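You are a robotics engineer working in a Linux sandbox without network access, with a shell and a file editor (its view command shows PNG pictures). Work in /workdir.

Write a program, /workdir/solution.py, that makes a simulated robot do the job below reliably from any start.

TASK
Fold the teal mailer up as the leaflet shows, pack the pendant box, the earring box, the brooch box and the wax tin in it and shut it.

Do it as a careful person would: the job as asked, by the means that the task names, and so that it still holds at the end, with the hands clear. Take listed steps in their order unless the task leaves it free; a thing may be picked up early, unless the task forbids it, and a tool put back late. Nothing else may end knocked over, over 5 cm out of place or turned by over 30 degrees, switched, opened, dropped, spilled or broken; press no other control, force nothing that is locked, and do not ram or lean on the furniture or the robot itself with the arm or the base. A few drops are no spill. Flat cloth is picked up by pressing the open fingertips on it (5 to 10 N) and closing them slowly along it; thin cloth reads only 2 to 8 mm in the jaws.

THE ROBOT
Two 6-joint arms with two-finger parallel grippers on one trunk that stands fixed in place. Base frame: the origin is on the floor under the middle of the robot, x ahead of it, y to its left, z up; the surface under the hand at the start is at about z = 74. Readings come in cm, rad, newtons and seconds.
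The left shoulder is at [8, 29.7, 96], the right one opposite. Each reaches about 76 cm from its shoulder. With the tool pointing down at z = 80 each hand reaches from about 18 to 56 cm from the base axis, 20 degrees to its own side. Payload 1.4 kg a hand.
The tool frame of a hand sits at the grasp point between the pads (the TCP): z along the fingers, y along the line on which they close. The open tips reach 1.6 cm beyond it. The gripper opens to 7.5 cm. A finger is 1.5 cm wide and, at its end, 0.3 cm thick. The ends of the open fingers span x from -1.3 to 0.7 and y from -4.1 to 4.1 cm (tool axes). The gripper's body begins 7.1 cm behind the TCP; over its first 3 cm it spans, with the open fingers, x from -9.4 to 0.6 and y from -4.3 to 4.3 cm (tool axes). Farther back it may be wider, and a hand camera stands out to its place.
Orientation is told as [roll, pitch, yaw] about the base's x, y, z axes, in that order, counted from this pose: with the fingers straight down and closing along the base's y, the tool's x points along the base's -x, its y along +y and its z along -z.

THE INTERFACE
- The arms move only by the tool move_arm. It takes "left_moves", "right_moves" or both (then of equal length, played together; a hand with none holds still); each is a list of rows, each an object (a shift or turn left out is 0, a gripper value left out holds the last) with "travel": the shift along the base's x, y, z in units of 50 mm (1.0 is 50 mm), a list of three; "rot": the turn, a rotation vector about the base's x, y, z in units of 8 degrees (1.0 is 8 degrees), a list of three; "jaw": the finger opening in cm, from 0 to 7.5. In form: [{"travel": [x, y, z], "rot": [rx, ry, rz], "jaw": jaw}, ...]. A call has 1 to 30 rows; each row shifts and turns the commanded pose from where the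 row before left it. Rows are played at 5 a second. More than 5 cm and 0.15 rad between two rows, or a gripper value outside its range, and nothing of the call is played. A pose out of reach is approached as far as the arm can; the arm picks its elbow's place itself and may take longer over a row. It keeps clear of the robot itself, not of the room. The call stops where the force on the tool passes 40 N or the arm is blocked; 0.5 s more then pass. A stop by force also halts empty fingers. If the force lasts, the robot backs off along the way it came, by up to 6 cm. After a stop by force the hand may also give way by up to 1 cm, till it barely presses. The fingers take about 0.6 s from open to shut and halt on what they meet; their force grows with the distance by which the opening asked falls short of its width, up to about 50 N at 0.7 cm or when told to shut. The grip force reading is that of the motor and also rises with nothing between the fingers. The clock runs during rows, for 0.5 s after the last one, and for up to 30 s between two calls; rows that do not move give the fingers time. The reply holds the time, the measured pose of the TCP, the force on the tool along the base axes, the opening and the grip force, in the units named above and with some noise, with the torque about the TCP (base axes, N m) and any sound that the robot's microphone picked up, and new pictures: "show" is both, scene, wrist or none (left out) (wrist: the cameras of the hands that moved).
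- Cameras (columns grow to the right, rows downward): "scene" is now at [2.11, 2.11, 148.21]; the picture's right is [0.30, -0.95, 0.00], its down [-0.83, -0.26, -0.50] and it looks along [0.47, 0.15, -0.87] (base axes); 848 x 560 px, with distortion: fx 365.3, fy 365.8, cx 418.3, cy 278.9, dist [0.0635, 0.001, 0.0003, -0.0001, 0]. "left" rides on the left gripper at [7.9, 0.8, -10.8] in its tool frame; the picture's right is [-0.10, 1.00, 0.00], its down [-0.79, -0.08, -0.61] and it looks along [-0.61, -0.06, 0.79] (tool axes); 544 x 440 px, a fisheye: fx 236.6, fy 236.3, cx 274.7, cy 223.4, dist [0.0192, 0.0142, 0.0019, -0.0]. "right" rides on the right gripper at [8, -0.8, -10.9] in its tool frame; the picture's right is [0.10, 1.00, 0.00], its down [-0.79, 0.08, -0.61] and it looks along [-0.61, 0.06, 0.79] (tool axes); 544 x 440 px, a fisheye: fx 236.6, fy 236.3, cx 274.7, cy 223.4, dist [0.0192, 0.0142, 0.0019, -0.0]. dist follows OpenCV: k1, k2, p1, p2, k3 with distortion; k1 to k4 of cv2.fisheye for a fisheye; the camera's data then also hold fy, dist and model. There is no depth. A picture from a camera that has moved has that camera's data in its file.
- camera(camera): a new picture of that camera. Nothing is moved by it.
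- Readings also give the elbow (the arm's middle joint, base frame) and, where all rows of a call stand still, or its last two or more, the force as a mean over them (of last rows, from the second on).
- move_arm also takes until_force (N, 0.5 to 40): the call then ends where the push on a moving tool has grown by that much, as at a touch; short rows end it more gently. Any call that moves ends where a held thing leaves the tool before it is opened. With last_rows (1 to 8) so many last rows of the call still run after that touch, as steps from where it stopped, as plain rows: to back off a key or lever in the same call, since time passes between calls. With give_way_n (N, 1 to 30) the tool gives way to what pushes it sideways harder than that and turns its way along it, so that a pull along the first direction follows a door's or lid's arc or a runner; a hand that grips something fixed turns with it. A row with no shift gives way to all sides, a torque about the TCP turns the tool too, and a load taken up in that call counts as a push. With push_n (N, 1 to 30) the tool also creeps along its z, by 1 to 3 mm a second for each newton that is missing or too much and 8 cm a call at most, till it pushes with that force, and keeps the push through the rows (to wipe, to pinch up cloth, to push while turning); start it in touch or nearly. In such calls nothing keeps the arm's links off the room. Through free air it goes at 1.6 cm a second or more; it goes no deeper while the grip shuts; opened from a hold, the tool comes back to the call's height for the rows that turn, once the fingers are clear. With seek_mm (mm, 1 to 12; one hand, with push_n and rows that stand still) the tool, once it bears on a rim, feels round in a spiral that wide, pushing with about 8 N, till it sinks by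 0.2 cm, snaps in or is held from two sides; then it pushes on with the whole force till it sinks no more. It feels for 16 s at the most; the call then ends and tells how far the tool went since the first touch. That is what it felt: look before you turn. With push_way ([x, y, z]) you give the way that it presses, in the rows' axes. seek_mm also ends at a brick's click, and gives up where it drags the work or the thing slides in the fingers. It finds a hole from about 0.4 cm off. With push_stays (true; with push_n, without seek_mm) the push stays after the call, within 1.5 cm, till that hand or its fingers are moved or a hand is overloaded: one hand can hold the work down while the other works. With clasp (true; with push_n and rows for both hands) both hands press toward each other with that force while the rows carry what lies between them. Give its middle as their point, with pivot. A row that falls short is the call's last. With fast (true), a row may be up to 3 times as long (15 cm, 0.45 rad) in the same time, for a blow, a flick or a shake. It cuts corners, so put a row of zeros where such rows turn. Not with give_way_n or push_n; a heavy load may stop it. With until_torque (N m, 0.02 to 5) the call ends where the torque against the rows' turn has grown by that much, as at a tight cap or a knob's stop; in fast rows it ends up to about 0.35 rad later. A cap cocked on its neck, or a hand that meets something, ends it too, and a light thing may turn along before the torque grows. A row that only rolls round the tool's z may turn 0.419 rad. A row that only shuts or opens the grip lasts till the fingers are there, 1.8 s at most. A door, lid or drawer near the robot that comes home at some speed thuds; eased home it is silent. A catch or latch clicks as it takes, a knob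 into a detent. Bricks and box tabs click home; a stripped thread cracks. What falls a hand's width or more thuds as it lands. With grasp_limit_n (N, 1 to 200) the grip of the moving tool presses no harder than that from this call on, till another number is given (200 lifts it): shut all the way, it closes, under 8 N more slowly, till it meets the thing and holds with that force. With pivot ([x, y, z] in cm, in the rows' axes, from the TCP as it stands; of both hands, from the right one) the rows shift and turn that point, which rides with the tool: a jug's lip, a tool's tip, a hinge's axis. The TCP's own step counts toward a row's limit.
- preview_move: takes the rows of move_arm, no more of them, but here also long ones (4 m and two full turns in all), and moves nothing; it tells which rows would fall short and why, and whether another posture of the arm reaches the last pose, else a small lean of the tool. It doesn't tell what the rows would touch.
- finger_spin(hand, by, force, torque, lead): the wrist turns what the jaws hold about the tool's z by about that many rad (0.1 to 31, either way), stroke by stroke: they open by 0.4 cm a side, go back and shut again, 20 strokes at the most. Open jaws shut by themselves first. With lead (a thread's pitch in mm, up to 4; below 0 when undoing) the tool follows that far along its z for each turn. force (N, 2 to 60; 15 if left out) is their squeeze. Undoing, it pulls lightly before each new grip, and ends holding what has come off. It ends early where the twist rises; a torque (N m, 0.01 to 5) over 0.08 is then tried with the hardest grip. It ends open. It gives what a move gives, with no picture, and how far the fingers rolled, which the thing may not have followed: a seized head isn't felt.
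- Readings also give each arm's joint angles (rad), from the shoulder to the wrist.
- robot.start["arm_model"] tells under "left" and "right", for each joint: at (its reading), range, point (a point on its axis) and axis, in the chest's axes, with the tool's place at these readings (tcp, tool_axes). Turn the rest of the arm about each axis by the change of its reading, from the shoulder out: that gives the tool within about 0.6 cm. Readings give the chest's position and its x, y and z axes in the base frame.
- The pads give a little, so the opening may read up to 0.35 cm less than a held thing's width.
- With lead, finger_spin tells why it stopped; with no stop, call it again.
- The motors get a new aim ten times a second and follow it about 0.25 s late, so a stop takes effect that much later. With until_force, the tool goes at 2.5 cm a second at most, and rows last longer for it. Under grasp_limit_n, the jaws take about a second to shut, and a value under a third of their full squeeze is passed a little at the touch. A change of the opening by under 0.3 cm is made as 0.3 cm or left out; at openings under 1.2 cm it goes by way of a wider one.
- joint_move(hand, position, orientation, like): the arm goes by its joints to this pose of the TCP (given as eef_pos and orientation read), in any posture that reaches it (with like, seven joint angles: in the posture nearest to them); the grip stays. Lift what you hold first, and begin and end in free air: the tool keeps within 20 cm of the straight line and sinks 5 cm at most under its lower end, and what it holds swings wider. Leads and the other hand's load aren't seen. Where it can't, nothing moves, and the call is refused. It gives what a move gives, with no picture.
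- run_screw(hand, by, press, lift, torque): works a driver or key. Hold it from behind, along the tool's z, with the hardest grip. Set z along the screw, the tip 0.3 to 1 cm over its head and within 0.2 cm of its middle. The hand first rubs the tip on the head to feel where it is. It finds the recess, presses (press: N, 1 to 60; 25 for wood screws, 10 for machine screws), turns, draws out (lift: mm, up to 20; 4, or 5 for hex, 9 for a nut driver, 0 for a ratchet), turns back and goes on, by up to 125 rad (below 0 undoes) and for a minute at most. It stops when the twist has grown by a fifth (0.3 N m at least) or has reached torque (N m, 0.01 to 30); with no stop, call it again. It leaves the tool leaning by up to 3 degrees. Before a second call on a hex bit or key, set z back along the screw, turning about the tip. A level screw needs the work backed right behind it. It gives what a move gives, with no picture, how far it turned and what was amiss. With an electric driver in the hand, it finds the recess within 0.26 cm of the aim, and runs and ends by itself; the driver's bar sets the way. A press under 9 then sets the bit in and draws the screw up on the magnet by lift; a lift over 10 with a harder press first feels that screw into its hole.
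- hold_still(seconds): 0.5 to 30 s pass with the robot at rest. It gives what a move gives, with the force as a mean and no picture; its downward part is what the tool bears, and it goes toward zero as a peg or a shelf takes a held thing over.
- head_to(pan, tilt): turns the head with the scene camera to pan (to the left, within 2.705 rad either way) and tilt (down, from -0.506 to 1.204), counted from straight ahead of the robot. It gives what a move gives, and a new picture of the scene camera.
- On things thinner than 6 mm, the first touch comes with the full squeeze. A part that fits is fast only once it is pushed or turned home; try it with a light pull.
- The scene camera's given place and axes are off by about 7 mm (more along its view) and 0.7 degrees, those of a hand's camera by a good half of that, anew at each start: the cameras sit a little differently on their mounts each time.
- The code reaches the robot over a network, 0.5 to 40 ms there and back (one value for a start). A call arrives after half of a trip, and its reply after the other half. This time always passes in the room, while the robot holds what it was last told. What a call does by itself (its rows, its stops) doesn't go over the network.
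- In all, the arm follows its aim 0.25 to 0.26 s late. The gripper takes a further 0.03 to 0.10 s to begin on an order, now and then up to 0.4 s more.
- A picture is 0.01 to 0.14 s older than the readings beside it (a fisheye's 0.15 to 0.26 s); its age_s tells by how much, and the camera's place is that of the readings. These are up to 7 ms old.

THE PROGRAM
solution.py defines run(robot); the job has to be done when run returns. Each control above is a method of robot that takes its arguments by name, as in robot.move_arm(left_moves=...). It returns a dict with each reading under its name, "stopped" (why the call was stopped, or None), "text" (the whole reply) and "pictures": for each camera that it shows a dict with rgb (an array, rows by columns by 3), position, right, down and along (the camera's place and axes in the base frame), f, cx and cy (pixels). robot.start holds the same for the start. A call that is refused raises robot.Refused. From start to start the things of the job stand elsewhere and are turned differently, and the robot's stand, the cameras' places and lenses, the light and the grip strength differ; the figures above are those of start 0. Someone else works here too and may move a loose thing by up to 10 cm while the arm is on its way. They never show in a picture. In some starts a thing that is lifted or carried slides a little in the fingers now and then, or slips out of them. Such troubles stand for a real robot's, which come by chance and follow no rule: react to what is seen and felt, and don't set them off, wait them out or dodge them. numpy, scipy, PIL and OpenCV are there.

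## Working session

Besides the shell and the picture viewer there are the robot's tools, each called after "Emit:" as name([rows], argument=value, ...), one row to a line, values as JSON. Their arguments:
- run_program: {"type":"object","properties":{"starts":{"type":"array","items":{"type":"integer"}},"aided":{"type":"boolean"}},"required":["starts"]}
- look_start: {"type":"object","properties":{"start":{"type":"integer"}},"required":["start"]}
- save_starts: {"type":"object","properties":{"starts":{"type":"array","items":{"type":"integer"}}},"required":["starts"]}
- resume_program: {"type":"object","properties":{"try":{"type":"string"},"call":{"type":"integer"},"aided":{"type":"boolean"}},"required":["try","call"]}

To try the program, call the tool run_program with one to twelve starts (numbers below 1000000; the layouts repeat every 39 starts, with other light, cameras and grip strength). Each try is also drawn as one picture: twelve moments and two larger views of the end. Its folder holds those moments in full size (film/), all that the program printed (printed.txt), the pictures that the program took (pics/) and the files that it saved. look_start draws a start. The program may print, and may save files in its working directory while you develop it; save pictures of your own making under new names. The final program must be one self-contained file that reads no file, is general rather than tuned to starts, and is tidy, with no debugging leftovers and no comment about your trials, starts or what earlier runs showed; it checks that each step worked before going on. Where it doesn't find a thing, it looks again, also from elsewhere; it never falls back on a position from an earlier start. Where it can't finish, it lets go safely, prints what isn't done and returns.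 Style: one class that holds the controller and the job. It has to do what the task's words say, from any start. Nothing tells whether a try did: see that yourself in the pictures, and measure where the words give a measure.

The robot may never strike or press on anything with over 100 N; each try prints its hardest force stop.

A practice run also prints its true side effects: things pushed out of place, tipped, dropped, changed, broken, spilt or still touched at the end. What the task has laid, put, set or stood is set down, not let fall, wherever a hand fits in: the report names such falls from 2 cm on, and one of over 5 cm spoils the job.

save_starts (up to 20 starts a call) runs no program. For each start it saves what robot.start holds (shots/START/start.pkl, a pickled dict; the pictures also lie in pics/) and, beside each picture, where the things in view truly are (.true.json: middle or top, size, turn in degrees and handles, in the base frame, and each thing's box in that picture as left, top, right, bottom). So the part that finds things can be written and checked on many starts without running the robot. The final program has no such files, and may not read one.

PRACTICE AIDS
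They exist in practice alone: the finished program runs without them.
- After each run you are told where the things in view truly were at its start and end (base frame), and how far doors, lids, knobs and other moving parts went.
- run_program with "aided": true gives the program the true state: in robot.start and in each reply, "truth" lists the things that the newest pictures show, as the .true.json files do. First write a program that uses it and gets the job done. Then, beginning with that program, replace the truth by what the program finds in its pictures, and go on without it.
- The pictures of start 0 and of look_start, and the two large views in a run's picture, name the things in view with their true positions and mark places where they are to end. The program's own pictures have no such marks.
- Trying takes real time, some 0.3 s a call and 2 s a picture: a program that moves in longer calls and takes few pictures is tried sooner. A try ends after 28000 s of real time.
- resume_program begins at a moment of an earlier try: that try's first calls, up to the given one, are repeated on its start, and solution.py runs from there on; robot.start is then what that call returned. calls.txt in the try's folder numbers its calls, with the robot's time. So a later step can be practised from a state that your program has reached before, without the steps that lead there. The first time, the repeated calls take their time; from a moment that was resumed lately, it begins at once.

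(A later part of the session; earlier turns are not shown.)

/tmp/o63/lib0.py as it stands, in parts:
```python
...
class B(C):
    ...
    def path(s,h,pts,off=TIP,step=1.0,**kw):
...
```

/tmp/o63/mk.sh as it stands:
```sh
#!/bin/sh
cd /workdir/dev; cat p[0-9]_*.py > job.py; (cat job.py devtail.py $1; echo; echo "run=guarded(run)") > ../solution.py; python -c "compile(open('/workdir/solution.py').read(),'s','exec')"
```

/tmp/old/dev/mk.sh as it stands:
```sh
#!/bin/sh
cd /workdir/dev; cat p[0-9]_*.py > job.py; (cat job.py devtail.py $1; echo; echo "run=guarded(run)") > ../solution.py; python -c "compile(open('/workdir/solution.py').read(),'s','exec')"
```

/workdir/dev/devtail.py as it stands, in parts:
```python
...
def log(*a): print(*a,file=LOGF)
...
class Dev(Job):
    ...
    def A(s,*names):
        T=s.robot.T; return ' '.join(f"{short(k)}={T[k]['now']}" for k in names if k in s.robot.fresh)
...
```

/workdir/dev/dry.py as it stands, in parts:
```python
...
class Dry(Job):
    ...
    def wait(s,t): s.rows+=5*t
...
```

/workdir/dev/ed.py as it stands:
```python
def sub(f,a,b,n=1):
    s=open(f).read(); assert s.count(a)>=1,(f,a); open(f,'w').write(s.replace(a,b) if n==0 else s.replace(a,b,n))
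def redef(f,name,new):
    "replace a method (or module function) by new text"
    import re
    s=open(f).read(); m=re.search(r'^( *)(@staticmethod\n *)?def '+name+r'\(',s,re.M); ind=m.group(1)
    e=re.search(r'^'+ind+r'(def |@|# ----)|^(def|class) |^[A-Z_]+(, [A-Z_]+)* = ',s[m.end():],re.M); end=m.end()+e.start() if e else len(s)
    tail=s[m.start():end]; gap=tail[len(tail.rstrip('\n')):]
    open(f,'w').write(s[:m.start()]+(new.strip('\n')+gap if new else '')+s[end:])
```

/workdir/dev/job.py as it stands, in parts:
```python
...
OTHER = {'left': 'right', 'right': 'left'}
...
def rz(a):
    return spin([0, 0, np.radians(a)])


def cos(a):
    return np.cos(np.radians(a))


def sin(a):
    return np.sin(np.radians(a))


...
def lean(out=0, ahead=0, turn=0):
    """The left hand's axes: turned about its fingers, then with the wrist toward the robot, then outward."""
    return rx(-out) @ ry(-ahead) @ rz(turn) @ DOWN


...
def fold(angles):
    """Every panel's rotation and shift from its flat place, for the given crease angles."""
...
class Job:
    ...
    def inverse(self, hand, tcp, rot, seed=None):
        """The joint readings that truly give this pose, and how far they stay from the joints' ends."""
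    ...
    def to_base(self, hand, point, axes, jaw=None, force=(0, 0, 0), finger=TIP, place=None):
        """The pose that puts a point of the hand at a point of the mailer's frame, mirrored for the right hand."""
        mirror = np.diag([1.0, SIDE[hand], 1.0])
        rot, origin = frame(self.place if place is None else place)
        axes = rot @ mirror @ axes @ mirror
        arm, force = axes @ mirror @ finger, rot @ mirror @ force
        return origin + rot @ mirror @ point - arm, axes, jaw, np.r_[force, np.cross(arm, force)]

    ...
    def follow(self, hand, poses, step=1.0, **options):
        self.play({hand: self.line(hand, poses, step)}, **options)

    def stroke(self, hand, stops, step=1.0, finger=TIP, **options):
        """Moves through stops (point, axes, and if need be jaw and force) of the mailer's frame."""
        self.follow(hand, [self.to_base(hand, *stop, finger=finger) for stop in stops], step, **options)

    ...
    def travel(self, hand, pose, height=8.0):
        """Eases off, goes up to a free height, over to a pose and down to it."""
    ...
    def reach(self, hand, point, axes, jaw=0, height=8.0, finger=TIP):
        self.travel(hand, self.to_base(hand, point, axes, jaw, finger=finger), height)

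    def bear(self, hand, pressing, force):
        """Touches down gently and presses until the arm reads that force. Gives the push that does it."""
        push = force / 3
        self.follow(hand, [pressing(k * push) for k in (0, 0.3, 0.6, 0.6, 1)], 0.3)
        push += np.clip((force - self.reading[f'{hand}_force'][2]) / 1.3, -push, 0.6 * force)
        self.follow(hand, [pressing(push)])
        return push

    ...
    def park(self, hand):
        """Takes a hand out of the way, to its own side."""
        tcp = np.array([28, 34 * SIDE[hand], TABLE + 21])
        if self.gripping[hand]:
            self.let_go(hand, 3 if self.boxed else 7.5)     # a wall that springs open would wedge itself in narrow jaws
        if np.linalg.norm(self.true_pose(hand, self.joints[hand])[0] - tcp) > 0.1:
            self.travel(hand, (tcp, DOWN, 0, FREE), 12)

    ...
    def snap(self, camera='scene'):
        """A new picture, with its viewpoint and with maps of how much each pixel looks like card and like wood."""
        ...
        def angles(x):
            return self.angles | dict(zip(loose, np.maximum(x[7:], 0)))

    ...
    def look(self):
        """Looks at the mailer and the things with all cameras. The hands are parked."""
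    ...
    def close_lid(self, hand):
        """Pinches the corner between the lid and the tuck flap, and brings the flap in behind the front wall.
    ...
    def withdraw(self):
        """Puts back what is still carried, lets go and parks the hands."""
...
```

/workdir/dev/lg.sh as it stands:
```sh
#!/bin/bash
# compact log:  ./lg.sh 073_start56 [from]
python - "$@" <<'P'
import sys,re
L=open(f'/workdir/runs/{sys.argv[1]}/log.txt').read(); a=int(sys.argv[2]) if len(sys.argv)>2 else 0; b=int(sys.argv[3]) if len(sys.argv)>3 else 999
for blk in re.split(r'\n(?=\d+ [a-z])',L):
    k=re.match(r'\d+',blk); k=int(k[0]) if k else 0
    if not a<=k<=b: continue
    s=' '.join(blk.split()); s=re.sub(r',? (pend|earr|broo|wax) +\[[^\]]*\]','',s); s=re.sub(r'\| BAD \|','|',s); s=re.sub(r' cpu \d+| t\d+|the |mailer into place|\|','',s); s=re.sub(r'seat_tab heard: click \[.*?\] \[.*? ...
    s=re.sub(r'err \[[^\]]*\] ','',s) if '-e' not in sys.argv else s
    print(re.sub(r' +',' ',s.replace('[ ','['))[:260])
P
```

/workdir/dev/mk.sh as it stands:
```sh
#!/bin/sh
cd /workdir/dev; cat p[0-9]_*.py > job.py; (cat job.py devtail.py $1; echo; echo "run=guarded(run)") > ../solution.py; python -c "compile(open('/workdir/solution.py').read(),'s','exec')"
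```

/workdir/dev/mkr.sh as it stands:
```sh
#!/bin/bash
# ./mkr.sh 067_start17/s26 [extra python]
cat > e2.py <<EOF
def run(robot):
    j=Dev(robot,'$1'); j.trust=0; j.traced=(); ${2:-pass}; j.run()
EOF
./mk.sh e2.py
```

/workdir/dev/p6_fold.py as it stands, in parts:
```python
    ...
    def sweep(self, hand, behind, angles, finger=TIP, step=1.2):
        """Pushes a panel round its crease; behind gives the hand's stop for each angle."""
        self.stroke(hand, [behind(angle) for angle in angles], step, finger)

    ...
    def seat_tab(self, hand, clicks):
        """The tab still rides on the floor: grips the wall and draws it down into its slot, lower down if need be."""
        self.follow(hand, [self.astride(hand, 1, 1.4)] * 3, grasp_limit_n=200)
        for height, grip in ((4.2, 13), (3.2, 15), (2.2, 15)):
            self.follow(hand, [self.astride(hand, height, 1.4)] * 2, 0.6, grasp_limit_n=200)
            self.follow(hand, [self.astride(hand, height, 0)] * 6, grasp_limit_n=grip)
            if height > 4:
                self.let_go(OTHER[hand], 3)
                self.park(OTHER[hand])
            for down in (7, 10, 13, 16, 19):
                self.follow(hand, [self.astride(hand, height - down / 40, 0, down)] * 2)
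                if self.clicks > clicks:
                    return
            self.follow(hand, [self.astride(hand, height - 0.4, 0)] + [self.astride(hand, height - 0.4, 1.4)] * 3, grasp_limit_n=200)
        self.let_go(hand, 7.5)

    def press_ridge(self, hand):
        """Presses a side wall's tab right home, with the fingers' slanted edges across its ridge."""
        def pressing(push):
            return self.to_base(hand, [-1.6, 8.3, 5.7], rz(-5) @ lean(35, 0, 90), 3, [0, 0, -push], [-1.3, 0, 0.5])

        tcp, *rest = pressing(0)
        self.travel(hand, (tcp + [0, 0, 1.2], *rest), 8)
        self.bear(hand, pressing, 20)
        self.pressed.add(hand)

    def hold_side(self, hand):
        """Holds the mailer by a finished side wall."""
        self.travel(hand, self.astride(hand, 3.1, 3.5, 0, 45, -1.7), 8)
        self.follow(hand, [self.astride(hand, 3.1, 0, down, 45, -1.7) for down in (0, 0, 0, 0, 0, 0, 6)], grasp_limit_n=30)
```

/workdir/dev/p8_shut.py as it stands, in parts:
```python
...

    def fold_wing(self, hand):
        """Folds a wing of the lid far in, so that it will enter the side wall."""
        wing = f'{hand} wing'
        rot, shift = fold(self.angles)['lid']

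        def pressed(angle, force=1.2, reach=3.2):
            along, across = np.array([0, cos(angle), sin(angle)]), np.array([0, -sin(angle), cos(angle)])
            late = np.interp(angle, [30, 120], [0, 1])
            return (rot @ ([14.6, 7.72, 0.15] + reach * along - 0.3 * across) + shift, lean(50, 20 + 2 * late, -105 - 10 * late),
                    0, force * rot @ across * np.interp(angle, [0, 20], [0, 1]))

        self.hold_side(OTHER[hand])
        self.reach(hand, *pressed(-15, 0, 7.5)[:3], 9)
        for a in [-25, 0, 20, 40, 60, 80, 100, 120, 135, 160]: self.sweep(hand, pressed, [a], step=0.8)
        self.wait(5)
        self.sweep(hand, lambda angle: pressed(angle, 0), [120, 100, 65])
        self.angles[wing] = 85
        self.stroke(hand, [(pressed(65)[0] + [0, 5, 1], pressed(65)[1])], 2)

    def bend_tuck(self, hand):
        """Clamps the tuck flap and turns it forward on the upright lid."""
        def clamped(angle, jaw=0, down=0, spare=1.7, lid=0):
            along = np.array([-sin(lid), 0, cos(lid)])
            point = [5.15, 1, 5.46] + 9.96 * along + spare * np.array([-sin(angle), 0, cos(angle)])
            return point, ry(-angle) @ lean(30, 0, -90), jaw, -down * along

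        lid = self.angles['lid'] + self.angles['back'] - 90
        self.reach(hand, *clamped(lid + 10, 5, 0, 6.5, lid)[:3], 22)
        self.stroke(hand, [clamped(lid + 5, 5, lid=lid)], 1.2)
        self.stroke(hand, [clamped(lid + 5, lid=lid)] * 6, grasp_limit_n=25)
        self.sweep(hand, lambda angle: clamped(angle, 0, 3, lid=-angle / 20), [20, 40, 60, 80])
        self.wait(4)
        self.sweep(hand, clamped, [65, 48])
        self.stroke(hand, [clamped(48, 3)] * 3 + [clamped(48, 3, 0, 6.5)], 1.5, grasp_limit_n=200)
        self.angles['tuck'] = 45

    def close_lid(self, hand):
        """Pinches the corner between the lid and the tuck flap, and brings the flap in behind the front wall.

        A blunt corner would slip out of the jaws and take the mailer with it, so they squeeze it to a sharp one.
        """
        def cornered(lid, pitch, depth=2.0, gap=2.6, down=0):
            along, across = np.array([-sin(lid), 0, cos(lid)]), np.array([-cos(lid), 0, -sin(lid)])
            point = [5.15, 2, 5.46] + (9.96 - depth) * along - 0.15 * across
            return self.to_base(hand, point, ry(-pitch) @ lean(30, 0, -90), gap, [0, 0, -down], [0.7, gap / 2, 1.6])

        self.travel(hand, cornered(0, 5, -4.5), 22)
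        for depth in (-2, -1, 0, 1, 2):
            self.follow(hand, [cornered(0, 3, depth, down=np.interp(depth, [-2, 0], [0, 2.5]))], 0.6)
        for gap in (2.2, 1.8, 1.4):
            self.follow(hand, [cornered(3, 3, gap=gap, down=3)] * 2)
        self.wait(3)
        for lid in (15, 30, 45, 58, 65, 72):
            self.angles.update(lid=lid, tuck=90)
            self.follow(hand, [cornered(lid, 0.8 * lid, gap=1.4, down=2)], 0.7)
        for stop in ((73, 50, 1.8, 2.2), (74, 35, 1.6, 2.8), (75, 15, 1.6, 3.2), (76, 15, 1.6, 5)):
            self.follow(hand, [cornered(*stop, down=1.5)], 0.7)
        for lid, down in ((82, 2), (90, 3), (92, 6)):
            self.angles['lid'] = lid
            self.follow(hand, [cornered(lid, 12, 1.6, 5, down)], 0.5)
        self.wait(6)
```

```bash
cd /workdir/dev; ./lg.sh 079_start95 41 | cut -c1-30,200-260 | head -0; grep -E "^[0-9]|^   \[" ../runs/079_start95/log.txt | tail -26 | cut -c1-170
```

```text
40 fold the left wing in #1
   [670] t1373 P[41.7 -1.5  0. ] err [0.7 0.4 0.1] | lid=8? | BAD Rtop 98/91 | fit 0.046 cpu 4
41 fold the left wing in #2
   [711] t1416 P[42.2 -3.  -5.3] err [ 0.8  0.4 -0. ] | Lwing=54 | BAD Rtop 98/90 | fit 0.048 cpu 4
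42 draw the mailer into place #6
   [720] t1435 P[42.  -0.2 -0.9] err [0.7 0.4 0.2] |  | BAD Rtop 98/90 | fit 0.046 cpu 1
43 fold the left wing in #3
   [761] t1476 P[42.2 -0.5 -1.5] err [ 0.7  0.4 -0.1] | back=91? lid=6? Lwing=90 | BAD Rtop 98/90 | fit 0.045 cpu 3
44 fold the right wing in
   [784] t1517 P[42.  -1.  -2.4] err [ 0.7  0.4 -0. ] | Lwing=78 Rwing=93 | BAD Rtop 98/90 | fit 0.049 cpu 3
45 bend the tuck flap
   [796] t1546 P[46.5 -1.5 -4.3] err [0.8 0.5 0.1] | lid=10? tuck=28 | BAD Rtop 98/90 | fit 0.086 cpu 3
46 draw the mailer into place #7
   [805] t1564 P[42.6 -0.1 -0.6] err [0.7 0.4 0. ] |  | BAD Rtop 98/90 | fit 0.053 cpu 3
47 bend the tuck flap #1
   [817] t1592 P[44.9 -0.4 -2.3] err [ 0.7  0.6 -0.1] | tuck=38 | BAD Rtop 98/90 | fit 0.069 cpu 4
48 draw the mailer into place #8
   [826] t1611 P[42.5 -0.1 -0.6] err [ 0.7  0.5 -0.2] |  | BAD Rtop 98/90 | fit 0.052 cpu 4
49 shut the lid
   [855] t1656 P[44.9 -0.  -7.2] err [0.8 0.5 0.1] | front=91 back=94? lid=47? Lwing=89 | BAD Rtop 98/90, Lwing 74/89 | fit 0.080 cpu 4
50 shut the lid #1
   [884] t1701 P[44.8 -0.2 -5.4] err [ 0.8  0.5 -0. ] | lid=50? | BAD Rtop 98/90, Lwing 66/89 | fit 0.087 cpu 4
51 shut the lid #2
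   [913] t1746 P[44.5 -0.4 -3.1] err [ 0.8  0.5 -0. ] |  | BAD Rtop 98/89, Lwing 67/89 | fit 0.087 cpu 3
52 shut the lid #3
   [942] t1790 P[44.3 -0.6 -1.4] err [0.7 0.5 0. ] | back=91 lid=54 | BAD Ltop 96/91, Rtop 98/89, Lwing 69/89 | fit 0.086 cpu 4
```

```bash
cd /workdir/dev; python - <<'EOF'
from ed import *
redef('p8_shut.py','fold_wing','''    def fold_wing(self, hand):
        """Folds a wing of the lid far in, so that it will enter the side wall. A low push spares the lid's own crease."""
        wing = f'{hand} wing'
        rot, shift = fold(self.angles)['lid']

        def pressed(angle, force=1.2, reach=2.9):
            along, across = np.array([0, cos(angle), sin(angle)]), np.array([0, -sin(angle), cos(angle)])
            late = np.interp(angle, [30, 120], [0, 1])
            return (rot @ ([13.9, 7.72, 0.15] + reach * along - 0.3 * across) + shift, lean(52, 3 + 19 * late, 85),
                    0, force * rot @ across * np.interp(angle, [0, 20], [0, 1]))

        self.hold_side(OTHER[hand])
        self.reach(hand, *pressed(-15, 0, 7.5)[:3], 9)
        for a in [-25, 0, 20, 40, 60, 80, 100, 120, 135, 160]: self.sweep(hand, pressed, [a], step=0.8)
        self.wait(5)
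        self.sweep(hand, lambda angle: pressed(angle, 0), [120, 100, 65])
        self.angles[wing] = 85
        self.stroke(hand, [(pressed(65)[0] + [0, 5, 1], pressed(65)[1])], 2)
''')
redef('p6_fold.py','press_ridge','''    def press_ridge(self, hand, u=-1.6, out=35):
        """Presses a side wall's tab right home, or pins the mailer, with the fingers' slanted edges across that wall's ridge."""
        def pressing(push):
            return self.to_base(hand, [u, 8.3, 5.7], rz(-5) @ lean(out, 0, 90), 3, [0, 0, -push], [-1.3, 0, 0.5])

        tcp, *rest = pressing(0)
        self.travel(hand, (tcp + [0, 0, 1.2], *rest), 8)
        self.bear(hand, pressing, 20)
        self.pressed.add(hand)
''')
sub('p8_shut.py',"""        lid = self.angles['lid'] + self.angles['back'] - 90
""","""        lid = self.angles['lid'] + self.angles['back'] - 90
        self.press_ridge(OTHER[hand], -2.6, 47)
""")
sub('p8_shut.py',"""        self.travel(hand, cornered(0, 5, -4.5), 22)
""","""        self.press_ridge(OTHER[hand], -2.6, 47)
        self.travel(hand, cornered(0, 5, -4.5), 22)
""")
sub('p8_shut.py',"""        self.wait(3)
""","""        self.park(OTHER[hand])
""")
sub('p8_shut.py',"""        self.sweep(hand, lambda angle: clamped(angle, 0, 3, lid=-angle / 20), [20, 40, 60, 80])""","""        for a in [20, 40, 60, 80]: self.sweep(hand, lambda angle: clamped(angle, 0, 3, lid=-angle / 20), [a])""")
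EOF
./mkr.sh 076_start95/s37 "j.traced=('wing','tuck','shut'); j.tries['shut the lid']=3; j.tries['fold the left wing in']=2"; sed -n 1,200p dry.py | grep -n "def \|print" | head -30; python dry.py 17 1 2>&1 | tail -8 | cut -c1-250
```

```text
8:    def __init__(s,n=None):
16:    def note(s,key,v,lim):
20:    def play(s,paths,**o):
48:    def pick(s,h,name,grip): s.width=s.span(name,grip[0]); s.held=name; s.info+=f' {h[0]} {name[:4]} {s.things[name].round()} g{np.round(grip)}'; return Job.pick(s,h,name,grip)
49:    def set_down(s,h,name,spot,*a): s.info+=f' -> {spot.round()}'; Job.set_down(s,h,name,spot,*a); s.width=6.1
50:    def find_thing(s,p,name,*a): return s.things[name].copy()
51:    def wait(s,t): s.rows+=5*t
52:    def snap(s,*a): pass
53:    def look(s):
56:    def attempt(s,what,action):
58:        def act():
64:        if s.verbose: print(l)
65:    def draw(s,f='/tmp/m.png'): cv2.imwrite(f,view(s.D,s.angles)[...,::-1])
67:    j=Dry(int(sys.argv[1])); j.fine=int(sys.argv[2]) if len(sys.argv)>2 else 0; j.park('left'); j.park('right'); j.run(); print('sim s',j.rows/5)
pack the brooch box r broo [ 38. -31.  90.] g[-90.  27.   0.] -> [40.  4. 88.] 
pack the wax tin l wax  [  38.   35. -185.] g[185.  27.   0.] -> [  40.   -2. -187.] 
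fold the left wing in TROUBLE the left hand cannot reach [45.  7. 83.] fold_wing:1391 > sweep:1050  l body/obst 1.4@fold_win:1391;
fold the left wing in TROUBLE the left hand cannot reach [45.  7. 83.] fold_wing:1391 > sweep:1050  l body/obst 1.4@fold_win:1391;
fold the left wing in TROUBLE the left hand cannot reach [45.  7. 83.] fold_wing:1391 > sweep:1050  l body/obst 1.4@fold_win:1391;
fold the left wing in TROUBLE the left hand cannot reach [45.  7. 83.] fold_wing:1391 > sweep:1050  l body/obst 1.4@fold_win:1391;
Not done: fold the left wing in, and all that follows it (4 tries have failed).
sim s 871.3
```

```bash
cd /workdir/dev; sed -n 8,47p dry.py | cut -c1-260; cat > /tmp/b.py <<'EOF'
import sys; sys.path.insert(0,'/workdir/dev')
from dry import *
j=Dry(17); print(j.arm['left']['range'].round(2).tolist())
for pl in ((40.6,0,0),(43.5,-1.5,4),(43.5,1.5,-4)):
  j.place=np.array(pl,float)
  for pt,out,ah,turn in [((6.8,10.4,8.9),52,3,85),((6.8,10.4,8.9),52,3,70),((6.8,10.4,8.9),52,3,40),((6.8,10.4,8.9),52,3,0),((2,7.7,8.9),52,16,85),((4,5,8.9),52,22,85),((4,5,8.9),52,22,70),((4,5,8.9),45,22,55),((4,5,8.9),52,12,85)]:
    q,sp=j.inverse('left',*j.to_base('left',pt,lean(out,ah,turn))[:2]); print(pl,pt,out,ah,turn,q.round(2),round(sp,2))
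EOF
python /tmp/b.py
```

```text
    def __init__(s,n=None):
        Job.__init__(s,FR); s.reading=dict(s.reading); s.jaw={h:0 for h in SIDE}; s.robot=s; s.start=FR.start; s.worst={}; s.rows=0; s.rng=np.random.default_rng(n); s.lines=[]; s.troubles=0
        s.table=(15,-48,59); s.leaflet=np.array([(85,y,74) for y in range(-37,38)],float); s.place=BENCH.copy()
        if n is not None:
            s.table,s.leaflet,s.place,s.things=pickle.load(open('/workdir/dev/layouts.pkl','rb'))[n%39]
            if n>=39:
                d=np.r_[s.rng.uniform(-1.2,1.2,2),0]; s.noisy=True
                s.things={a:b+d for a,b in s.things.items()}; s.place=s.place+d; s.leaflet=s.leaflet+d; s.table=(s.table[0]+d[0],s.table[1]+d[1],s.table[2]+d[1])
    def note(s,key,v,lim):
        if v<lim and v<s.worst.get(key,(9,))[0]:
            fr=[f for f in traceback.extract_stack() if f.filename.endswith('job.py') and f.name not in('play','stroke','travel','reach','follow','sweep','run','attempt','<lambda>')]
            s.worst[key]=(v,f'{fr[-1].name[:8]}:{fr[-1].lineno}' if fr else '')
    def play(s,paths,**o):
        geo.J.place=s.place; n=max(len(p) for p in paths.values()); poses=fold(s.angles); cache={}; s.rows+=n+2.5; s.mover=next(iter(paths))
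        if 'grasp_limit_n' in o: s.gripping[s.mover]=o['grasp_limit_n']<200
        for k in range(n):
            for h,p in paths.items():
                q,jaw,s.push[h]=p[min(k,len(p)-1)]; s.joints[h]=q; s.jaw[h]=s.jaw[h] if jaw is None else jaw
                t,R,pts,axes=s.forward(h,q); pu=s.push[h]; t,R=s.forward(h,q+(np.cross(axes,t-pts)@pu[:3]+axes@pu[3:])/STIFFNESS)[:2]
                if np.linalg.norm(t-s.aim[h][0])>4.9 or np.linalg.norm(turn_between(s.aim[h][1],R))>.149: s.note('ROW '+h,-1,0)
                s.aim[h]=(t,R); r=s.arm[h]['range']; s.note(h[0]+' spare*10',10*min((q-r[:,0]).min(),(r[:,1]-q).min()),s.__dict__.get('spare_lim',.3))
            if not s.fine or k%max(1,n//6) and k!=n-1: continue
            D={}
            for h in SIDE:
                if h in paths or h not in cache: cache[h]=parts(h,(*s.true_pose(h,s.joints[h]),s.jaw[h]))[0]
                D[h]=cache[h]
            t={b:cKDTree(v) for b,v in D['right'].items()}
            c=min((t[b].query(D['left'][a][::3],distance_upper_bound=4)[0].min(),a,b) for a in D['left'] for b in t); s.note(f'LR {c[1]}/{c[2]}',c[0],2.0)
            held=s.__dict__.get('held'); ob=cKDTree(s.obstacles(held)); s.D=D
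            for h in paths:
                for p in('fA','fB','body','cam','wrist','fore'):
                    X=D[h][p]; nm=p if p not in('fA','fB') else 'fing'
                    if nm!='fing': s.note(f'{h[0]} {p}/table',X[:,2].min()-TABLE,1.0)
                    s.note(f'{h[0]} {nm}/plate',plate(X),1.5); s.note(f'{h[0]} {nm}/obst',ob.query(X[::2],distance_upper_bound=3)[0].min(),.5 if nm=='fing' else 1.5)
                    if s.fine>1 or nm!='fing':
                        for pn in PANELS:
                            if pn!='floor' and (abs(poses[pn][0][2,2])<.95 or nm!='fing'): s.note(f'{h[0]} {nm}/{pn}',panel_d(X[::2],pn,poses).min(),.2 if nm=='fing' else .5)
        for h in SIDE:
            t,R=s.forward(h,s.joints[h])[:2]; s.reading[h+'_eef_pos']=t; s.reading[h+'_orientation']=Rotation.from_matrix(R@DOWN).as_euler('xyz'); s.reading[h+'_joint angles']=np.insert(s.joints[h],2,0)
            s.reading[h+'_finger_gap']=s.jaw[h] if not s.gripping[h] else s.__dict__.get('width',6.1); s.reading[h+'_force']=-1.3*s.push[h][:3]
[[-2.58, 3.02], [-1.54, 2.06], [0.03, 3.05], [-1.54, 1.54], [0.03, 3.11], [-2.06, 2.06]]
(40.6, 0, 0) (6.8, 10.4, 8.9) 52 3 85 [0.1 0.8 1.7 0.5 0.7 1.6] 0.41
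(40.6, 0, 0) (6.8, 10.4, 8.9) 52 3 70 [0.1 0.8 1.7 0.5 0.7 1.4] 0.64
(40.6, 0, 0) (6.8, 10.4, 8.9) 52 3 40 [0.1 0.8 1.6 0.6 0.7 0.9] 0.64
(40.6, 0, 0) (6.8, 10.4, 8.9) 52 3 0 [0.1 0.8 1.5 0.6 0.7 0.2] 0.65
(40.6, 0, 0) (2, 7.7, 8.9) 52 16 85 [ 0.2  0.6  2.3 -0.3  0.8  2. ] 0.02
(40.6, 0, 0) (4, 5, 8.9) 52 22 85 [ 0.3  0.6  2.3 -0.6  0.9  2.2] -0.15
(40.6, 0, 0) (4, 5, 8.9) 52 22 70 [ 0.2  0.6  2.3 -0.5  0.9  1.9] 0.12
(40.6, 0, 0) (4, 5, 8.9) 45 22 55 [ 0.3  0.5  2.2 -0.3  1.   1.6] 0.46
(40.6, 0, 0) (4, 5, 8.9) 52 12 85 [ 0.2  0.6  2.1 -0.2  0.8  2. ] 0.01
(43.5, -1.5, 4) (6.8, 10.4, 8.9) 52 3 85 [0.1 0.8 1.7 0.3 0.7 1.8] 0.27
(43.5, -1.5, 4) (6.8, 10.4, 8.9) 52 3 70 [0.1 0.8 1.7 0.4 0.7 1.5] 0.53
(43.5, -1.5, 4) (6.8, 10.4, 8.9) 52 3 40 [0.1 0.9 1.5 0.5 0.7 1. ] 0.66
(43.5, -1.5, 4) (6.8, 10.4, 8.9) 52 3 0 [0.1 0.9 1.4 0.5 0.7 0.4] 0.67
(43.5, -1.5, 4) (2, 7.7, 8.9) 52 16 85 [ 0.2  0.6  2.3 -0.4  0.9  2.2] -0.11
(43.5, -1.5, 4) (4, 5, 8.9) 52 22 85 [ 0.3  0.6  2.2 -0.6  1.   2.3] -0.24
(43.5, -1.5, 4) (4, 5, 8.9) 52 22 70 [ 0.3  0.7  2.2 -0.5  1.   2. ] 0.03
(43.5, -1.5, 4) (4, 5, 8.9) 45 22 55 [ 0.3  0.6  2.1 -0.3  1.1  1.7] 0.37
(43.5, -1.5, 4) (4, 5, 8.9) 52 12 85 [ 0.3  0.7  2.1 -0.2  0.8  2.2] -0.1
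(43.5, 1.5, -4) (6.8, 10.4, 8.9) 52 3 85 [0.  1.  1.4 0.8 0.7 1.5] 0.57
(43.5, 1.5, -4) (6.8, 10.4, 8.9) 52 3 70 [0.  1.  1.3 0.8 0.7 1.2] 0.63
(43.5, 1.5, -4) (6.8, 10.4, 8.9) 52 3 40 [0.1 1.1 1.1 0.9 0.7 0.7] 0.63
(43.5, 1.5, -4) (6.8, 10.4, 8.9) 52 3 0 [0.1 1.1 1.1 0.9 0.7 0.1] 0.61
(43.5, 1.5, -4) (2, 7.7, 8.9) 52 16 85 [ 0.1  0.7  2.1 -0.1  0.7  1.9] 0.18
(43.5, 1.5, -4) (4, 5, 8.9) 52 22 85 [ 0.2  0.7  2.1 -0.3  0.8  2.1] -0.01
(43.5, 1.5, -4) (4, 5, 8.9) 52 22 70 [ 0.2  0.7  2.1 -0.3  0.8  1.8] 0.26
(43.5, 1.5, -4) (4, 5, 8.9) 45 22 55 [ 0.2  0.6  2.  -0.1  0.9  1.5] 0.59
(43.5, 1.5, -4) (4, 5, 8.9) 52 12 85 [0.2 0.7 1.9 0.1 0.7 1.9] 0.18
```

```bash
cd /workdir/dev; python - <<'EOF'
from ed import *
sub('p8_shut.py',"""            return (rot @ ([13.9, 7.72, 0.15] + reach * along - 0.3 * across) + shift, lean(52, 3 + 19 * late, 85),
                    0, force * rot @ across * np.interp(angle, [0, 20], [0, 1]))""","""            return (rot @ ([13.7, 7.72, 0.15] + reach * along - 0.3 * across) + shift,
                    lean(55 - 5 * late, 10 + 14 * late, 75 - 20 * late), 0, force * rot @ across * np.interp(angle, [0, 20], [0, 1]))""")
sub('p8_shut.py',"reach=2.9","reach=2.8")
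EOF
./mkr.sh 076_start95/s37 "j.traced=('wing','tuck','shut'); j.tries['shut the lid']=3; j.tries['fold the left wing in']=2";  python dry.py 17 2 2>&1 | tail -6 | cut -c1-450
```

```text
fold the left wing in  r fing/right front ear -0.1@hold_sid:1242;  r fing/right outer -0.1@hold_sid:1242;  r fing/right inner -0.1@hold_sid:1242;  l fing/left wing -0.1@fold_win:1391;
fold the right wing in  l fing/left front ear -0.1@hold_sid:1242;  l fing/left outer -0.1@hold_sid:1242;  l fing/left inner -0.1@hold_sid:1242;  r fing/right wing -0.1@fold_win:1391;
bend the tuck flap  r fing/right outer 0.1@bear:519;  r fing/right inner 0.1@bear:519;  l fing/tuck -0.1@bend_tuc:1409;
shut the lid  r fing/right outer 0.1@bear:519;  r fing/right inner 0.1@bear:519;  l fing/tuck -0.1@close_li:1436;  l fing/lid -0.1@close_li:1434;
The mailer is folded, packed and shut.
sim s 920.0
```

Emit:
resume_program(try="076_start95", call=579, aided=true)

```text
start 95: the program ran to its end; ended at 1570 s after 274 calls; force stops 0; side effects: none; picture: runs/080_start95/film.png
truly, at the start (base frame, cm): teal mailer middle [28.9, 11.1, 74.1], turned -119.0 degrees; pendant box middle [22.5, 32.2, 74.9], turned 115.0 degrees; teal mailer inside top [29.2, 10.9, 74.3], turned -119.0 degrees; earring box middle [42.9, -29.2, 74.9], turned -37.0 degrees; brooch box middle [32.9, -21.6, 74.9], turned 106.0 degrees; wax tin middle [29.9, 33.5, 74.8], turned -177.0 degrees; teal mailer left outer wall middle [34.4, 21.2, 74.1], turned to -0.0 degrees (shut 90.0, open 0.0); teal mailer left wall top middle [35.8, 23.9, 74.1], turned to -0.0 degrees (shut 90.0, open 0.0); teal mailer left inner wall middle [37.2, 26.4, 74.1], turned to -0.0 degrees (shut 90.0, open 0.0); teal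 mailer left front ear middle [27.3, 24.2, 74.1], turned to -0.0 degrees (shut 90.0, open 0.0); teal mailer left back ear middle [40.7, 16.9, 74.1], turned to 0.0 degrees (shut 90.0, open 0.0); teal mailer front wall middle [22.1, 14.9, 74.1], turned to 0.0 degrees (shut 90.0, open 0.0); teal mailer right back ear middle [30.5, -1.9, 74.1], turned to 0.0 degrees (shut 90.0, open 0.0); teal mailer right wall top middle [22.0, -1.6, 74.1], turned to -0.0 degrees (shut 90.0, open 0.0); teal mailer right inner wall middle [20.6, -4.1, 74.1], turned to -0.0 degrees (shut 90.0, open 0.0); teal mailer right outer wall middle [23.4, 1.0, 74.1], turned to -0.0 degrees (shut 90.0, open 0.0)
truly, at the end (base frame, cm): teal mailer inside top [40.9, -1.1, 74.3], turned -92.0 degrees; brooch box middle [39.1, 1.8, 75.2], turned 87.0 degrees; wax tin middle [38.2, -4.5, 75.1], turned 171.0 degrees; teal mailer left wall top middle [40.9, 7.4, 79.5], turned to 90.0 degrees (shut 90.0, open 0.0); teal mailer left lid wing middle [40.5, 6.7, 78.8], turned to 88.3 degrees (shut 90.0, open 0.0); teal mailer right wall top middle [40.1, -9.6, 79.5], turned to 89.9 degrees (shut 90.0, open 0.0); teal mailer left outer wall middle [40.9, 7.8, 76.8], turned to 89.5 degrees (shut 90.0, open 0.0); teal mailer right lid wing middle [39.8, -8.8, 78.8], turned to 88.4 degrees (shut 90.0, open 0.0); teal mailer left inner wall middle [40.9, 7.1, 76.9], turned to 89.2 degrees (shut 90.0, open 0.0); teal mailer right outer wall middle [40.1, -9.9, 76.8], turned to 89.5 degrees (shut 90.0, open 0.0); teal mailer right inner wall middle [40.2, -9.2, 76.9], turned to 89.4 degrees (shut 90.0, open 0.0); teal mailer tuck flap middle [35.7, -0.9, 79.5], turned to 100.7 degrees (shut 90.0, open 0.0);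 teal mailer lid middle [40.7, -1.1, 80.6], turned to 75.1 degrees (shut 90.0, open 0.0); teal mailer front wall middle [35.3, -0.8, 76.8], turned to 89.2 degrees (shut 90.0, open 0.0); teal mailer back wall middle [45.6, -1.3, 76.8], turned to 91.3 degrees (shut 90.0, open 0.0)
truly, parts that move: teal mailer left outer wall turns from 90 (shut) to 0 (open) degrees: -0 at the start, -0 to 90.5 on the way, 89.5 at the end; teal mailer left wall top turns from 90 (shut) to 0 (open) degrees: -0 at the start, -0 to 93.8 on the way, 90 at the end; teal mailer left inner wall turns from 90 (shut) to 0 (open) degrees: -0 at the start, -0 to 89.2 on the way, 89.2 at the end; teal mailer left front ear turns from 90 (shut) to 0 (open) degrees: -0 at the start, -0 to -0 on the way, -0 at the end; teal mailer left back ear turns from 90 (shut) to 0 (open) degrees: 0 at the start, 0 to 0 on the way, 0 at the end; teal mailer front wall turns from 90 (shut) to 0 (open) degrees: 0 at the start, 0 to 89.5 on the way, 89.2 at the end; teal mailer right back ear turns from 90 (shut) to 0 (open) degrees: 0 at the start, 0 to 0 on the way, 0 at the end; teal mailer right wall top turns from 90 (shut) to 0 (open) degrees: -0 at the start, -0 to 91.8 on the way, 89.9 at the end
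Not done: shut the lid, and all that follows it (4 tries have failed).
```

```bash
cd /workdir/runs/080_start95; grep -v " travel r\| let_go" log.txt | sed -E 's/ t[0-9.]+ / /; s/(L|R)(frontE|backE|outer|top|inner)=[0-9.]+//g; s/ +/ /g' | cut -c1-120 | head -90
```

```text
38 fold the left wing in #2
 [583] hold_side r [-1.8 9. 3.2] g0.9/31 F[-2. -2. 10.] 42.3 -1.7 -2.0
 [585] travel l [ 7.9 14.7 9. ] g0.0/46 F[-1. 1. 1.] 
 [587] fold_wing l [7. 9.9 8.9] g0.0/46 F[ 2. 1. -1.] 
 [589] fold_wing l [ 5.9 10.3 8.8] g0.0/47 F[ 1. -0. 0.] Lwing=3.2
 [591] fold_wing l [ 4.8 10.1 8.8] g0.0/46 F[ 2. 1. -2.] Lwing=9.7
 [593] fold_wing l [4.1 9.9 8.7] g0.0/46 F[ 4. 1. -1.] back=91.3 lid=7.2 Lwing=16.9
 [595] fold_wing l [3.8 9.3 8.8] g0.0/46 F[ 3. 3. -1.] lid=8.9 Lwing=23.7
 [597] fold_wing l [3.8 8.6 8.9] g0.0/46 F[ 4. 5. -1.] Lwing=29.7
 [599] fold_wing l [4.1 7.9 8.8] g0.0/46 F[2. 4. 1.] lid=12.0 Lwing=34.1
 [601] fold_wing l [4.6 7.1 8.9] g0.0/46 F[3. 6. 2.] Lwing=41.3 42.4 -2.0 -2.0
 [603] fold_wing l [5. 6.7 8.9] g0.0/46 F[1. 8. 2.] 42.6 -2.3 -4.0
 [605] fold_wing l [5.8 6. 8.7] g0.0/46 F[-2. 9. 4.] lid=9.2 Lwing=45.6 43.0 -3.0 -5.0
 [608] fold_wing l [3.6 9. 8.8] g0.0/46 F[-2. 0. 1.] lid=5.8 Lwing=28.0 42.2 -2.6 -1.0
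 [610] fold_wing l [ 3.2 13.9 9.6] g0.0/47 F[ 0. 1. -1.] Lwing=24.1
 [612] travel l [-14.8 33.6 19.4] g0.0/46 F[1. 0. 1.] 
 [620] P[42.9 -1.2 0.3] err [0.7 0.4 0. ] | lid=5? Lwing=24 | BAD Rtop 98/90 | fit 0.050 cpu 4
39 fold the left wing in #3
 [624] hold_side r [-1.6 8.9 3.1] g0.9/30 F[2. 1. 7.] 
 [626] travel l [ 7.6 14.6 8.9] g0.0/46 F[-2. 0. 1.] 
 [628] fold_wing l [6.7 9.9 8.8] g0.0/46 F[ 1. 0. -2.] 
 [630] fold_wing l [ 5.6 10.2 8.7] g0.0/46 F[ 2. -0. -1.] 
 [632] fold_wing l [ 4.3 10.1 8.5] g0.0/46 F[-2. -1. -0.] 
 [634] fold_wing l [3.7 9.8 8.5] g0.0/46 F[ 2. 1. -0.] Lwing=32.9
 [636] fold_wing l [3.2 9.3 8.5] g0.0/46 F[ 2. 2. -1.] lid=5.8 Lwing=47.8
 [638] fold_wing l [3.2 8.6 8.4] g0.0/46 F[ 4. 4. -2.] Lwing=62.8
 [640] fold_wing l [2.9 7.7 8.1] g0.0/46 F[ 2. 3. -2.] Lwing=88.5
 [642] fold_wing l [2.8 6.5 8.3] g0.0/46 F[-3. 4. 2.] lid=2.3 Lwing=117.1 42.4 -2.9 -2.0
 [644] fold_wing l [3.2 5.8 8.5] g0.0/46 F[-3. 2. 2.] back=89.6 Lwing=132.9
 [646] fold_wing l [4.2 5.1 8.5] g0.0/46 F[-4. 3. 0.] lid=0.4 Lwing=145.4 42.6 -3.1 -4.0
 [649] fold_wing l [2.9 8.9 8.5] g0.0/46 F[-1. 0. 1.] Lwing=84.5
 [651] fold_wing l [ 3. 13.8 9.3] g0.0/46 F[ 0. 0. -1.] 
 [653] travel l [-14.2 34.9 19.4] g0.0/46 F[2. 0. 1.] 
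 [661] P[43.1 -1.8 -1.6] err [ 0.7 0.4 -0. ] | lid=1? Lwing=84 | BAD Rtop 98/90 | fit 0.046 cpu 4
40 draw the mailer into place #5
 [670] P[41.9 -0.3 -0.5] err [0.6 0.4 0.1] | | BAD Rtop 98/90 | fit 0.044 cpu 2
41 fold the right wing in
 [672] travel l [-1. 8.3 3.5] g3.5/0 F[-0. 0. 1.] 41.4 -1.6 -3.0
 [674] hold_side l [-1. 8.3 3.4] g0.9/39 F[ 0. -2. 8.] 41.4 -2.2 -3.0
 [678] fold_wing r [ 6.3 10.4 8.6] g0.0/47 F[-0. 0. -0.] 
 [680] fold_wing r [ 5.2 10.7 8.6] g0.0/46 F[ 2. -1. -2.] Rwing=13.8
 [682] fold_wing r [ 4.1 10.7 8.5] g0.0/47 F[-1. 1. 0.] Rwing=18.4
 [684] fold_wing r [ 3.6 10.5 8.5] g0.0/46 F[ 4. -3. -1.] back=91.2 Rwing=24.9
 [686] fold_wing r [ 3.3 10.1 8.4] g0.0/46 F[ 4. -5. 1.] lid=9.7 Rwing=32.2
 [688] fold_wing r [3.4 9.4 8.5] g0.0/46 F[ 3. -6. 2.] lid=12.6 Rwing=29.7 41.1 -2.1 -4.0
 [690] fold_wing r [3.7 8.5 8.6] g0.0/46 F[ 5. -5. 1.] lid=14.6 Rwing=33.8
 [692] fold_wing r [4.1 7.8 8.6] g0.0/46 F[ 3. -10. 1.] Rwing=38.9 41.3 -1.7 -3.0
 [694] fold_wing r [4.6 7.3 8.6] g0.0/46 F[ 0. -10. 3.] Rwing=40.6 41.6 -1.3 -1.0
 [696] fold_wing r [5.4 6.6 8.6] g0.0/46 F[ 0. -8. 3.] lid=11.7 Rwing=44.0 41.9 -0.9 0.0
 [699] fold_wing r [3. 9.7 8.6] g0.0/46 F[-0. 0. 1.] lid=7.1 Rwing=25.8 40.8 -1.6 -6.0
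 [701] fold_wing r [ 2.6 14.5 9.3] g0.0/46 F[-0. -0. -1.] Rwing=22.9
 [707] travel l [-13.8 33.9 19.3] g0.0/41 F[ 0. -1. -0.] 
 [711] P[41.4 -0.2 -3.8] err [0.6 0.4 0.1] | lid=4? Rwing=23 | BAD Rtop 98/90 | fit 0.046 cpu 4
42 fold the right wing in #1
 [713] travel l [-0.9 8.3 3.7] g3.5/0 F[-0. -0. 2.] 
 [715] hold_side l [-1. 8.4 3.4] g0.9/26 F[ 1. -0. 8.] 40.8 -2.0 -6.0
 [719] fold_wing r [ 5.9 10.5 8.6] g0.0/46 F[ 1. 0. -1.] 
 [721] fold_wing r [ 4.8 10.8 8.4] g0.0/46 F[ 0. -1. -0.] 
 [723] fold_wing r [ 3.7 10.8 8.4] g0.0/46 F[ 2. -2. -2.] Rwing=29.1
 [725] fold_wing r [ 3.1 10.5 8.3] g0.0/46 F[ 3. -2. -1.] Rwing=40.6
 [727] fold_wing r [2.4 9.8 8.2] g0.0/46 F[ 1. -3. -0.] lid=7.2 Rwing=61.6
 [729] fold_wing r [1.9 8.9 8.1] g0.0/46 F[ 1. -2. -1.] lid=5.2 Rwing=84.5
 [731] fold_wing r [1.6 7.8 8.2] g0.0/46 F[-2. -2. 0.] lid=3.3 Rwing=104.9
 [733] fold_wing r [1.8 6.8 8.3] g0.0/46 F[-1. -3. 1.] Rwing=121.8
 [735] fold_wing r [2.3 6.2 8.4] g0.0/46 F[-1. -1. 2.] lid=1.5 Rwing=132.8
 [737] fold_wing r [3.3 5.5 8.5] g0.0/46 F[-4. -2. 0.] back=88.8 Rwing=150.1
 [740] fold_wing r [2.2 9.5 8.3] g0.0/46 F[-2. 2. 1.] Rwing=87.5
 [742] fold_wing r [ 2.1 14.5 9.3] g0.0/46 F[ 0. -0. -0.] 
 [748] travel l [-15.2 33. 19.3] g0.0/45 F[ 0. -0. -1.] 
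 [752] P[41.5 -0.7 -4. ] err [ 0.7 0.4 -0. ] | lid=0? Rwing=88 | BAD Ltop 96/90, Rtop 98/90 | fit 0.045 cpu 3
43 draw the mailer into place #6
 [761] P[41.8 -0.1 -0.7] err [0.7 0.5 0.1] | | BAD Ltop 96/90, Rtop 98/90 | fit 0.046 cpu 2
44 bend the tuck flap
 [765] bear r [-3. 6.8 5.8] g3.0/0 F[ 0. -2. 8.] 
 [767] bear r [-3.2 6.9 5.6] g3.0/0 F[ 1. -2. 18.] 
 [769] travel l [ 4.3 0.8 21.9] g5.0/0 F[ 2. -2. 0.] 
 [771] bend_tuck l [ 5.4 0.8 17.2] g5.0/0 F[-2. 1. 0.] 
 [773] bend_tuck l [ 5.2 0.7 17. ] g0.2/26 F[ 0. -1. -0.] tuck=3.9
 [775] bend_tuck l [ 4.5 0.8 16.7] g0.2/26 F[ 0. -1. 8.] lid=4.4 tuck=14.7
 [777] bend_tuck l [ 4.7 0.6 16.5] g0.2/26 F[-0. -0. 6.] lid=0.9 tuck=40.6
 [779] bend_tuck l [ 4.6 0.7 16.1] g0.2/26 F[-1. 1. 6.] tuck=62.7
 [781] bend_tuck l [ 4.5 0.7 15.8] g0.2/26 F[-2. -0. 5.] lid=-1.3 tuck=84.1
 [784] bend_tuck l [ 4.3 0.6 16.6] g0.2/26 F[ 0. 0. -0.] lid=1.8 tuck=48.9
 [786] bend_tuck l [ 0.8 0.7 19.8] g3.0/0 F[ 0. 0. -2.] tuck=47.2
 [788] travel l [-14. 33.5 19.4] g0.0/41 F[ 0. 1. -1.] 
 [794] P[41.8 -0. -1.1] err [ 0.7 0.4 -0.1] | tuck=47 | BAD Ltop 96/90, Rtop 98/90 | fit 0.052 cpu 2
45 shut the lid #3
 [798] bear r [-3. 6.9 5.7] g3.0/0 F[0. 0. 8.] 
 [800] bear r [-3.1 6.9 5.5] g3.0/0 F[-1. 0. 18.] 
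 [802] travel l [ 4.6 1.1 20. ] g2.6/0 F[ 2. -2. 1.] 
```

```bash
cd /workdir/runs/080_start95; grep -v " let_go" log.txt | sed -E 's/ t[0-9.]+ / /; s/(L|R)(frontE|backE|outer|top|inner)=[0-9.]+//g; s/ +/ /g' | cut -c1-120 | sed -n '/^45 shut/,$p'
```

```text
45 shut the lid #3
 [796] travel r [-3. 6.8 7. ] g3.0/0 F[-0. -0. 1.] 
 [798] bear r [-3. 6.9 5.7] g3.0/0 F[0. 0. 8.] 
 [800] bear r [-3.1 6.9 5.5] g3.0/0 F[-1. 0. 18.] 
 [802] travel l [ 4.6 1.1 20. ] g2.6/0 F[ 2. -2. 1.] 
 [804] close_lid l [ 4.4 1.2 17.8] g2.6/0 F[-4. 2. -0.] tuck=50.0
 [806] close_lid l [ 4.3 1.2 16.7] g2.6/0 F[ 3. -3. 4.] lid=6.6 tuck=58.2
 [808] close_lid l [ 3.9 1.2 15.8] g2.6/0 F[ 1. -0. 7.] tuck=82.4
 [810] close_lid l [ 3.6 1.3 15. ] g2.6/1 F[-1. 1. 9.] lid=9.7 tuck=104.7
 [812] close_lid l [ 3.4 1.3 13.8] g2.6/0 F[-2. 1. 6.] lid=6.7 tuck=126.6
 [814] close_lid l [ 3.5 1.2 13.5] g2.2/1 F[-2. 1. 5.] tuck=134.4
 [816] close_lid l [ 3.7 1.2 13.5] g1.8/3 F[-3. 2. 4.] tuck=142.2 
 [818] close_lid l [ 4. 1.3 13.5] g1.4/3 F[-3. 1. 5.] tuck=149.7
 [820] travel r [-13.4 34.6 19.2] g0.0/45 F[ 1. 1. -0.] 
 [822] close_lid l [ 2.8 1.1 13.3] g1.4/2 F[ 1. -1. 4.] back=90.5 lid=12.4 tuck=151.9
 [824] close_lid l [ 1.2 1.1 12.5] g1.4/2 F[ 2. -1. 5.] lid=23.6
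 [826] close_lid l [-0.4 1.1 11.2] g1.4/3 F[ 0. -1. 4.] lid=37.8 tuck=153.6 Lwing=86.2
 [828] close_lid l [-1.5 1.1 9.9] g1.4/4 F[ 1. -2. 2.] lid=50.8
 [830] close_lid l [-2.1 1.1 8.9] g1.4/4 F[1. 0. 6.] lid=59.4 Lwing=87.9
 [832] close_lid l [-2.5 1.1 7.9] g1.4/5 F[-1. -0. 3.] lid=67.9 tuck=151.7
 [834] close_lid l [-2.9 1.1 7.6] g2.0/3 F[ 0. -1. 0.] tuck=137.9
 [836] close_lid l [-3.4 1.1 7.5] g2.8/4 F[ 1. -0. 1.] tuck=118.2
 [838] close_lid l [-3.8 1.1 7.7] g3.2/0 F[-1. 1. 2.] lid=69.7 tuck=103.1
 [840] close_lid l [-4.4 1. 7.4] g5.0/1 F[ 4. -1. 1.] 40.8 -1.3 -3.0
 [842] close_lid l [-4.6 1.2 6.6] g5.0/0 F[ 2. -1. 1.] lid=76.9 tuck=100.0
 [844] close_lid l [-4.9 1.1 5.4] g5.0/1 F[0. 0. 5.] lid=86.5 tuck=94.6
 [846] close_lid l [-5.2 1.4 4.8] g5.0/1 F[-2. 0. 7.] lid=91.3 40.5 -1.1 -2.0
 [849] travel l [-14.1 33.3 19.6] g0.0/44 F[ 0. -0. 1.] lid=75.1 tuck=100.7
 [853] P[41.1 0.2 -0.5] err [0.7 0.4 0.2] | lid=75 tuck=101 Lwing=88 | BAD Ltop 96/90, Rtop 98/90 | fit 0.084 cpu 3
```

```bash
cd /workdir; grep -h -E "close_lid|shut the lid" -A0 runs/0[2-6]*/log.txt runs/0[2-6]*/printed.txt 2>/dev/null | wc -l; grep -l "heard" runs/076*/log.txt | head -0; grep -h "heard" runs/076*/log.txt runs/078*/log.txt runs/080*/log.txt | cut -c1-60 | sed -E 's/\[[0-9]+\]//' | sort | uniq -c | sort -rn | head
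```

```text
0
      1    seat_tab heard: click [0.5, 0.2, -0.2] [-1.8, -0.6, 
      1    seat_tab heard: click [0.4, 0.0, -0.3] [-2.1, -0.2, 
      1    seat_tab heard: click [-6.1, 0.1, 24.7] [0.3, 0.6, 0
      1    seat_tab heard: click [-4.8, 1.9, 24.5] [0.4, -0.2, 
      1    seat_tab heard: click [-3.4, 0.6, 16.4] [0.5, 0.2, -
      1    seat_tab heard: click [-1.2, -0.1, -0.2] [-4.3, -1.2
      1    seat_tab heard: click [-0.2, -1.0, 16.0] [1.4, -0.3,
      1    seat_tab heard: click [-0.2, -0.2, 0.2] [-0.4, -0.8,
```

```bash
cd /workdir/dev; tail -3 ../runs/080_start95/calls.txt | cut -c1-100; cat > e2.py <<'EOF'
def run(robot):
    j=Dev(robot,'080_start95/s44'); j.trust=0; j.trace=0
    j.close_lid('left'); j.withdraw(); j.look()
    def rep(t): Job.snap(j); log(t,j.A('lid','tuck','back','front','left wing','right wing'))
    for secs in (5,30,90):
        def on(lid,down):
            along, across = np.array([-sin(lid), 0, cos(lid)]), np.array([-cos(lid), 0, -sin(lid)])
            return j.to_base('left',[5.15, 1, 5.46] + 8.3 * along - 0.15 * across, lean(20,10,-90), 0, [0,0,-down], [0.7,0,1.6])
        j.travel('left',on(60,0),12); j.follow('left',[on(80,1),on(91,5)],0.5)
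        for k in range(0,secs,30): j.wait(min(30,secs))
        rep(f'pressed {secs}')
        j.follow('left',[on(85,0),on(55,0)],0.5); j.wait(1); rep('off'); j.wait(20); rep('20 s later')
EOF
./mk.sh e2.py
```

```text
851 1569.9 s camera
852 1570.0 s camera
853 1570.0 s camera
```

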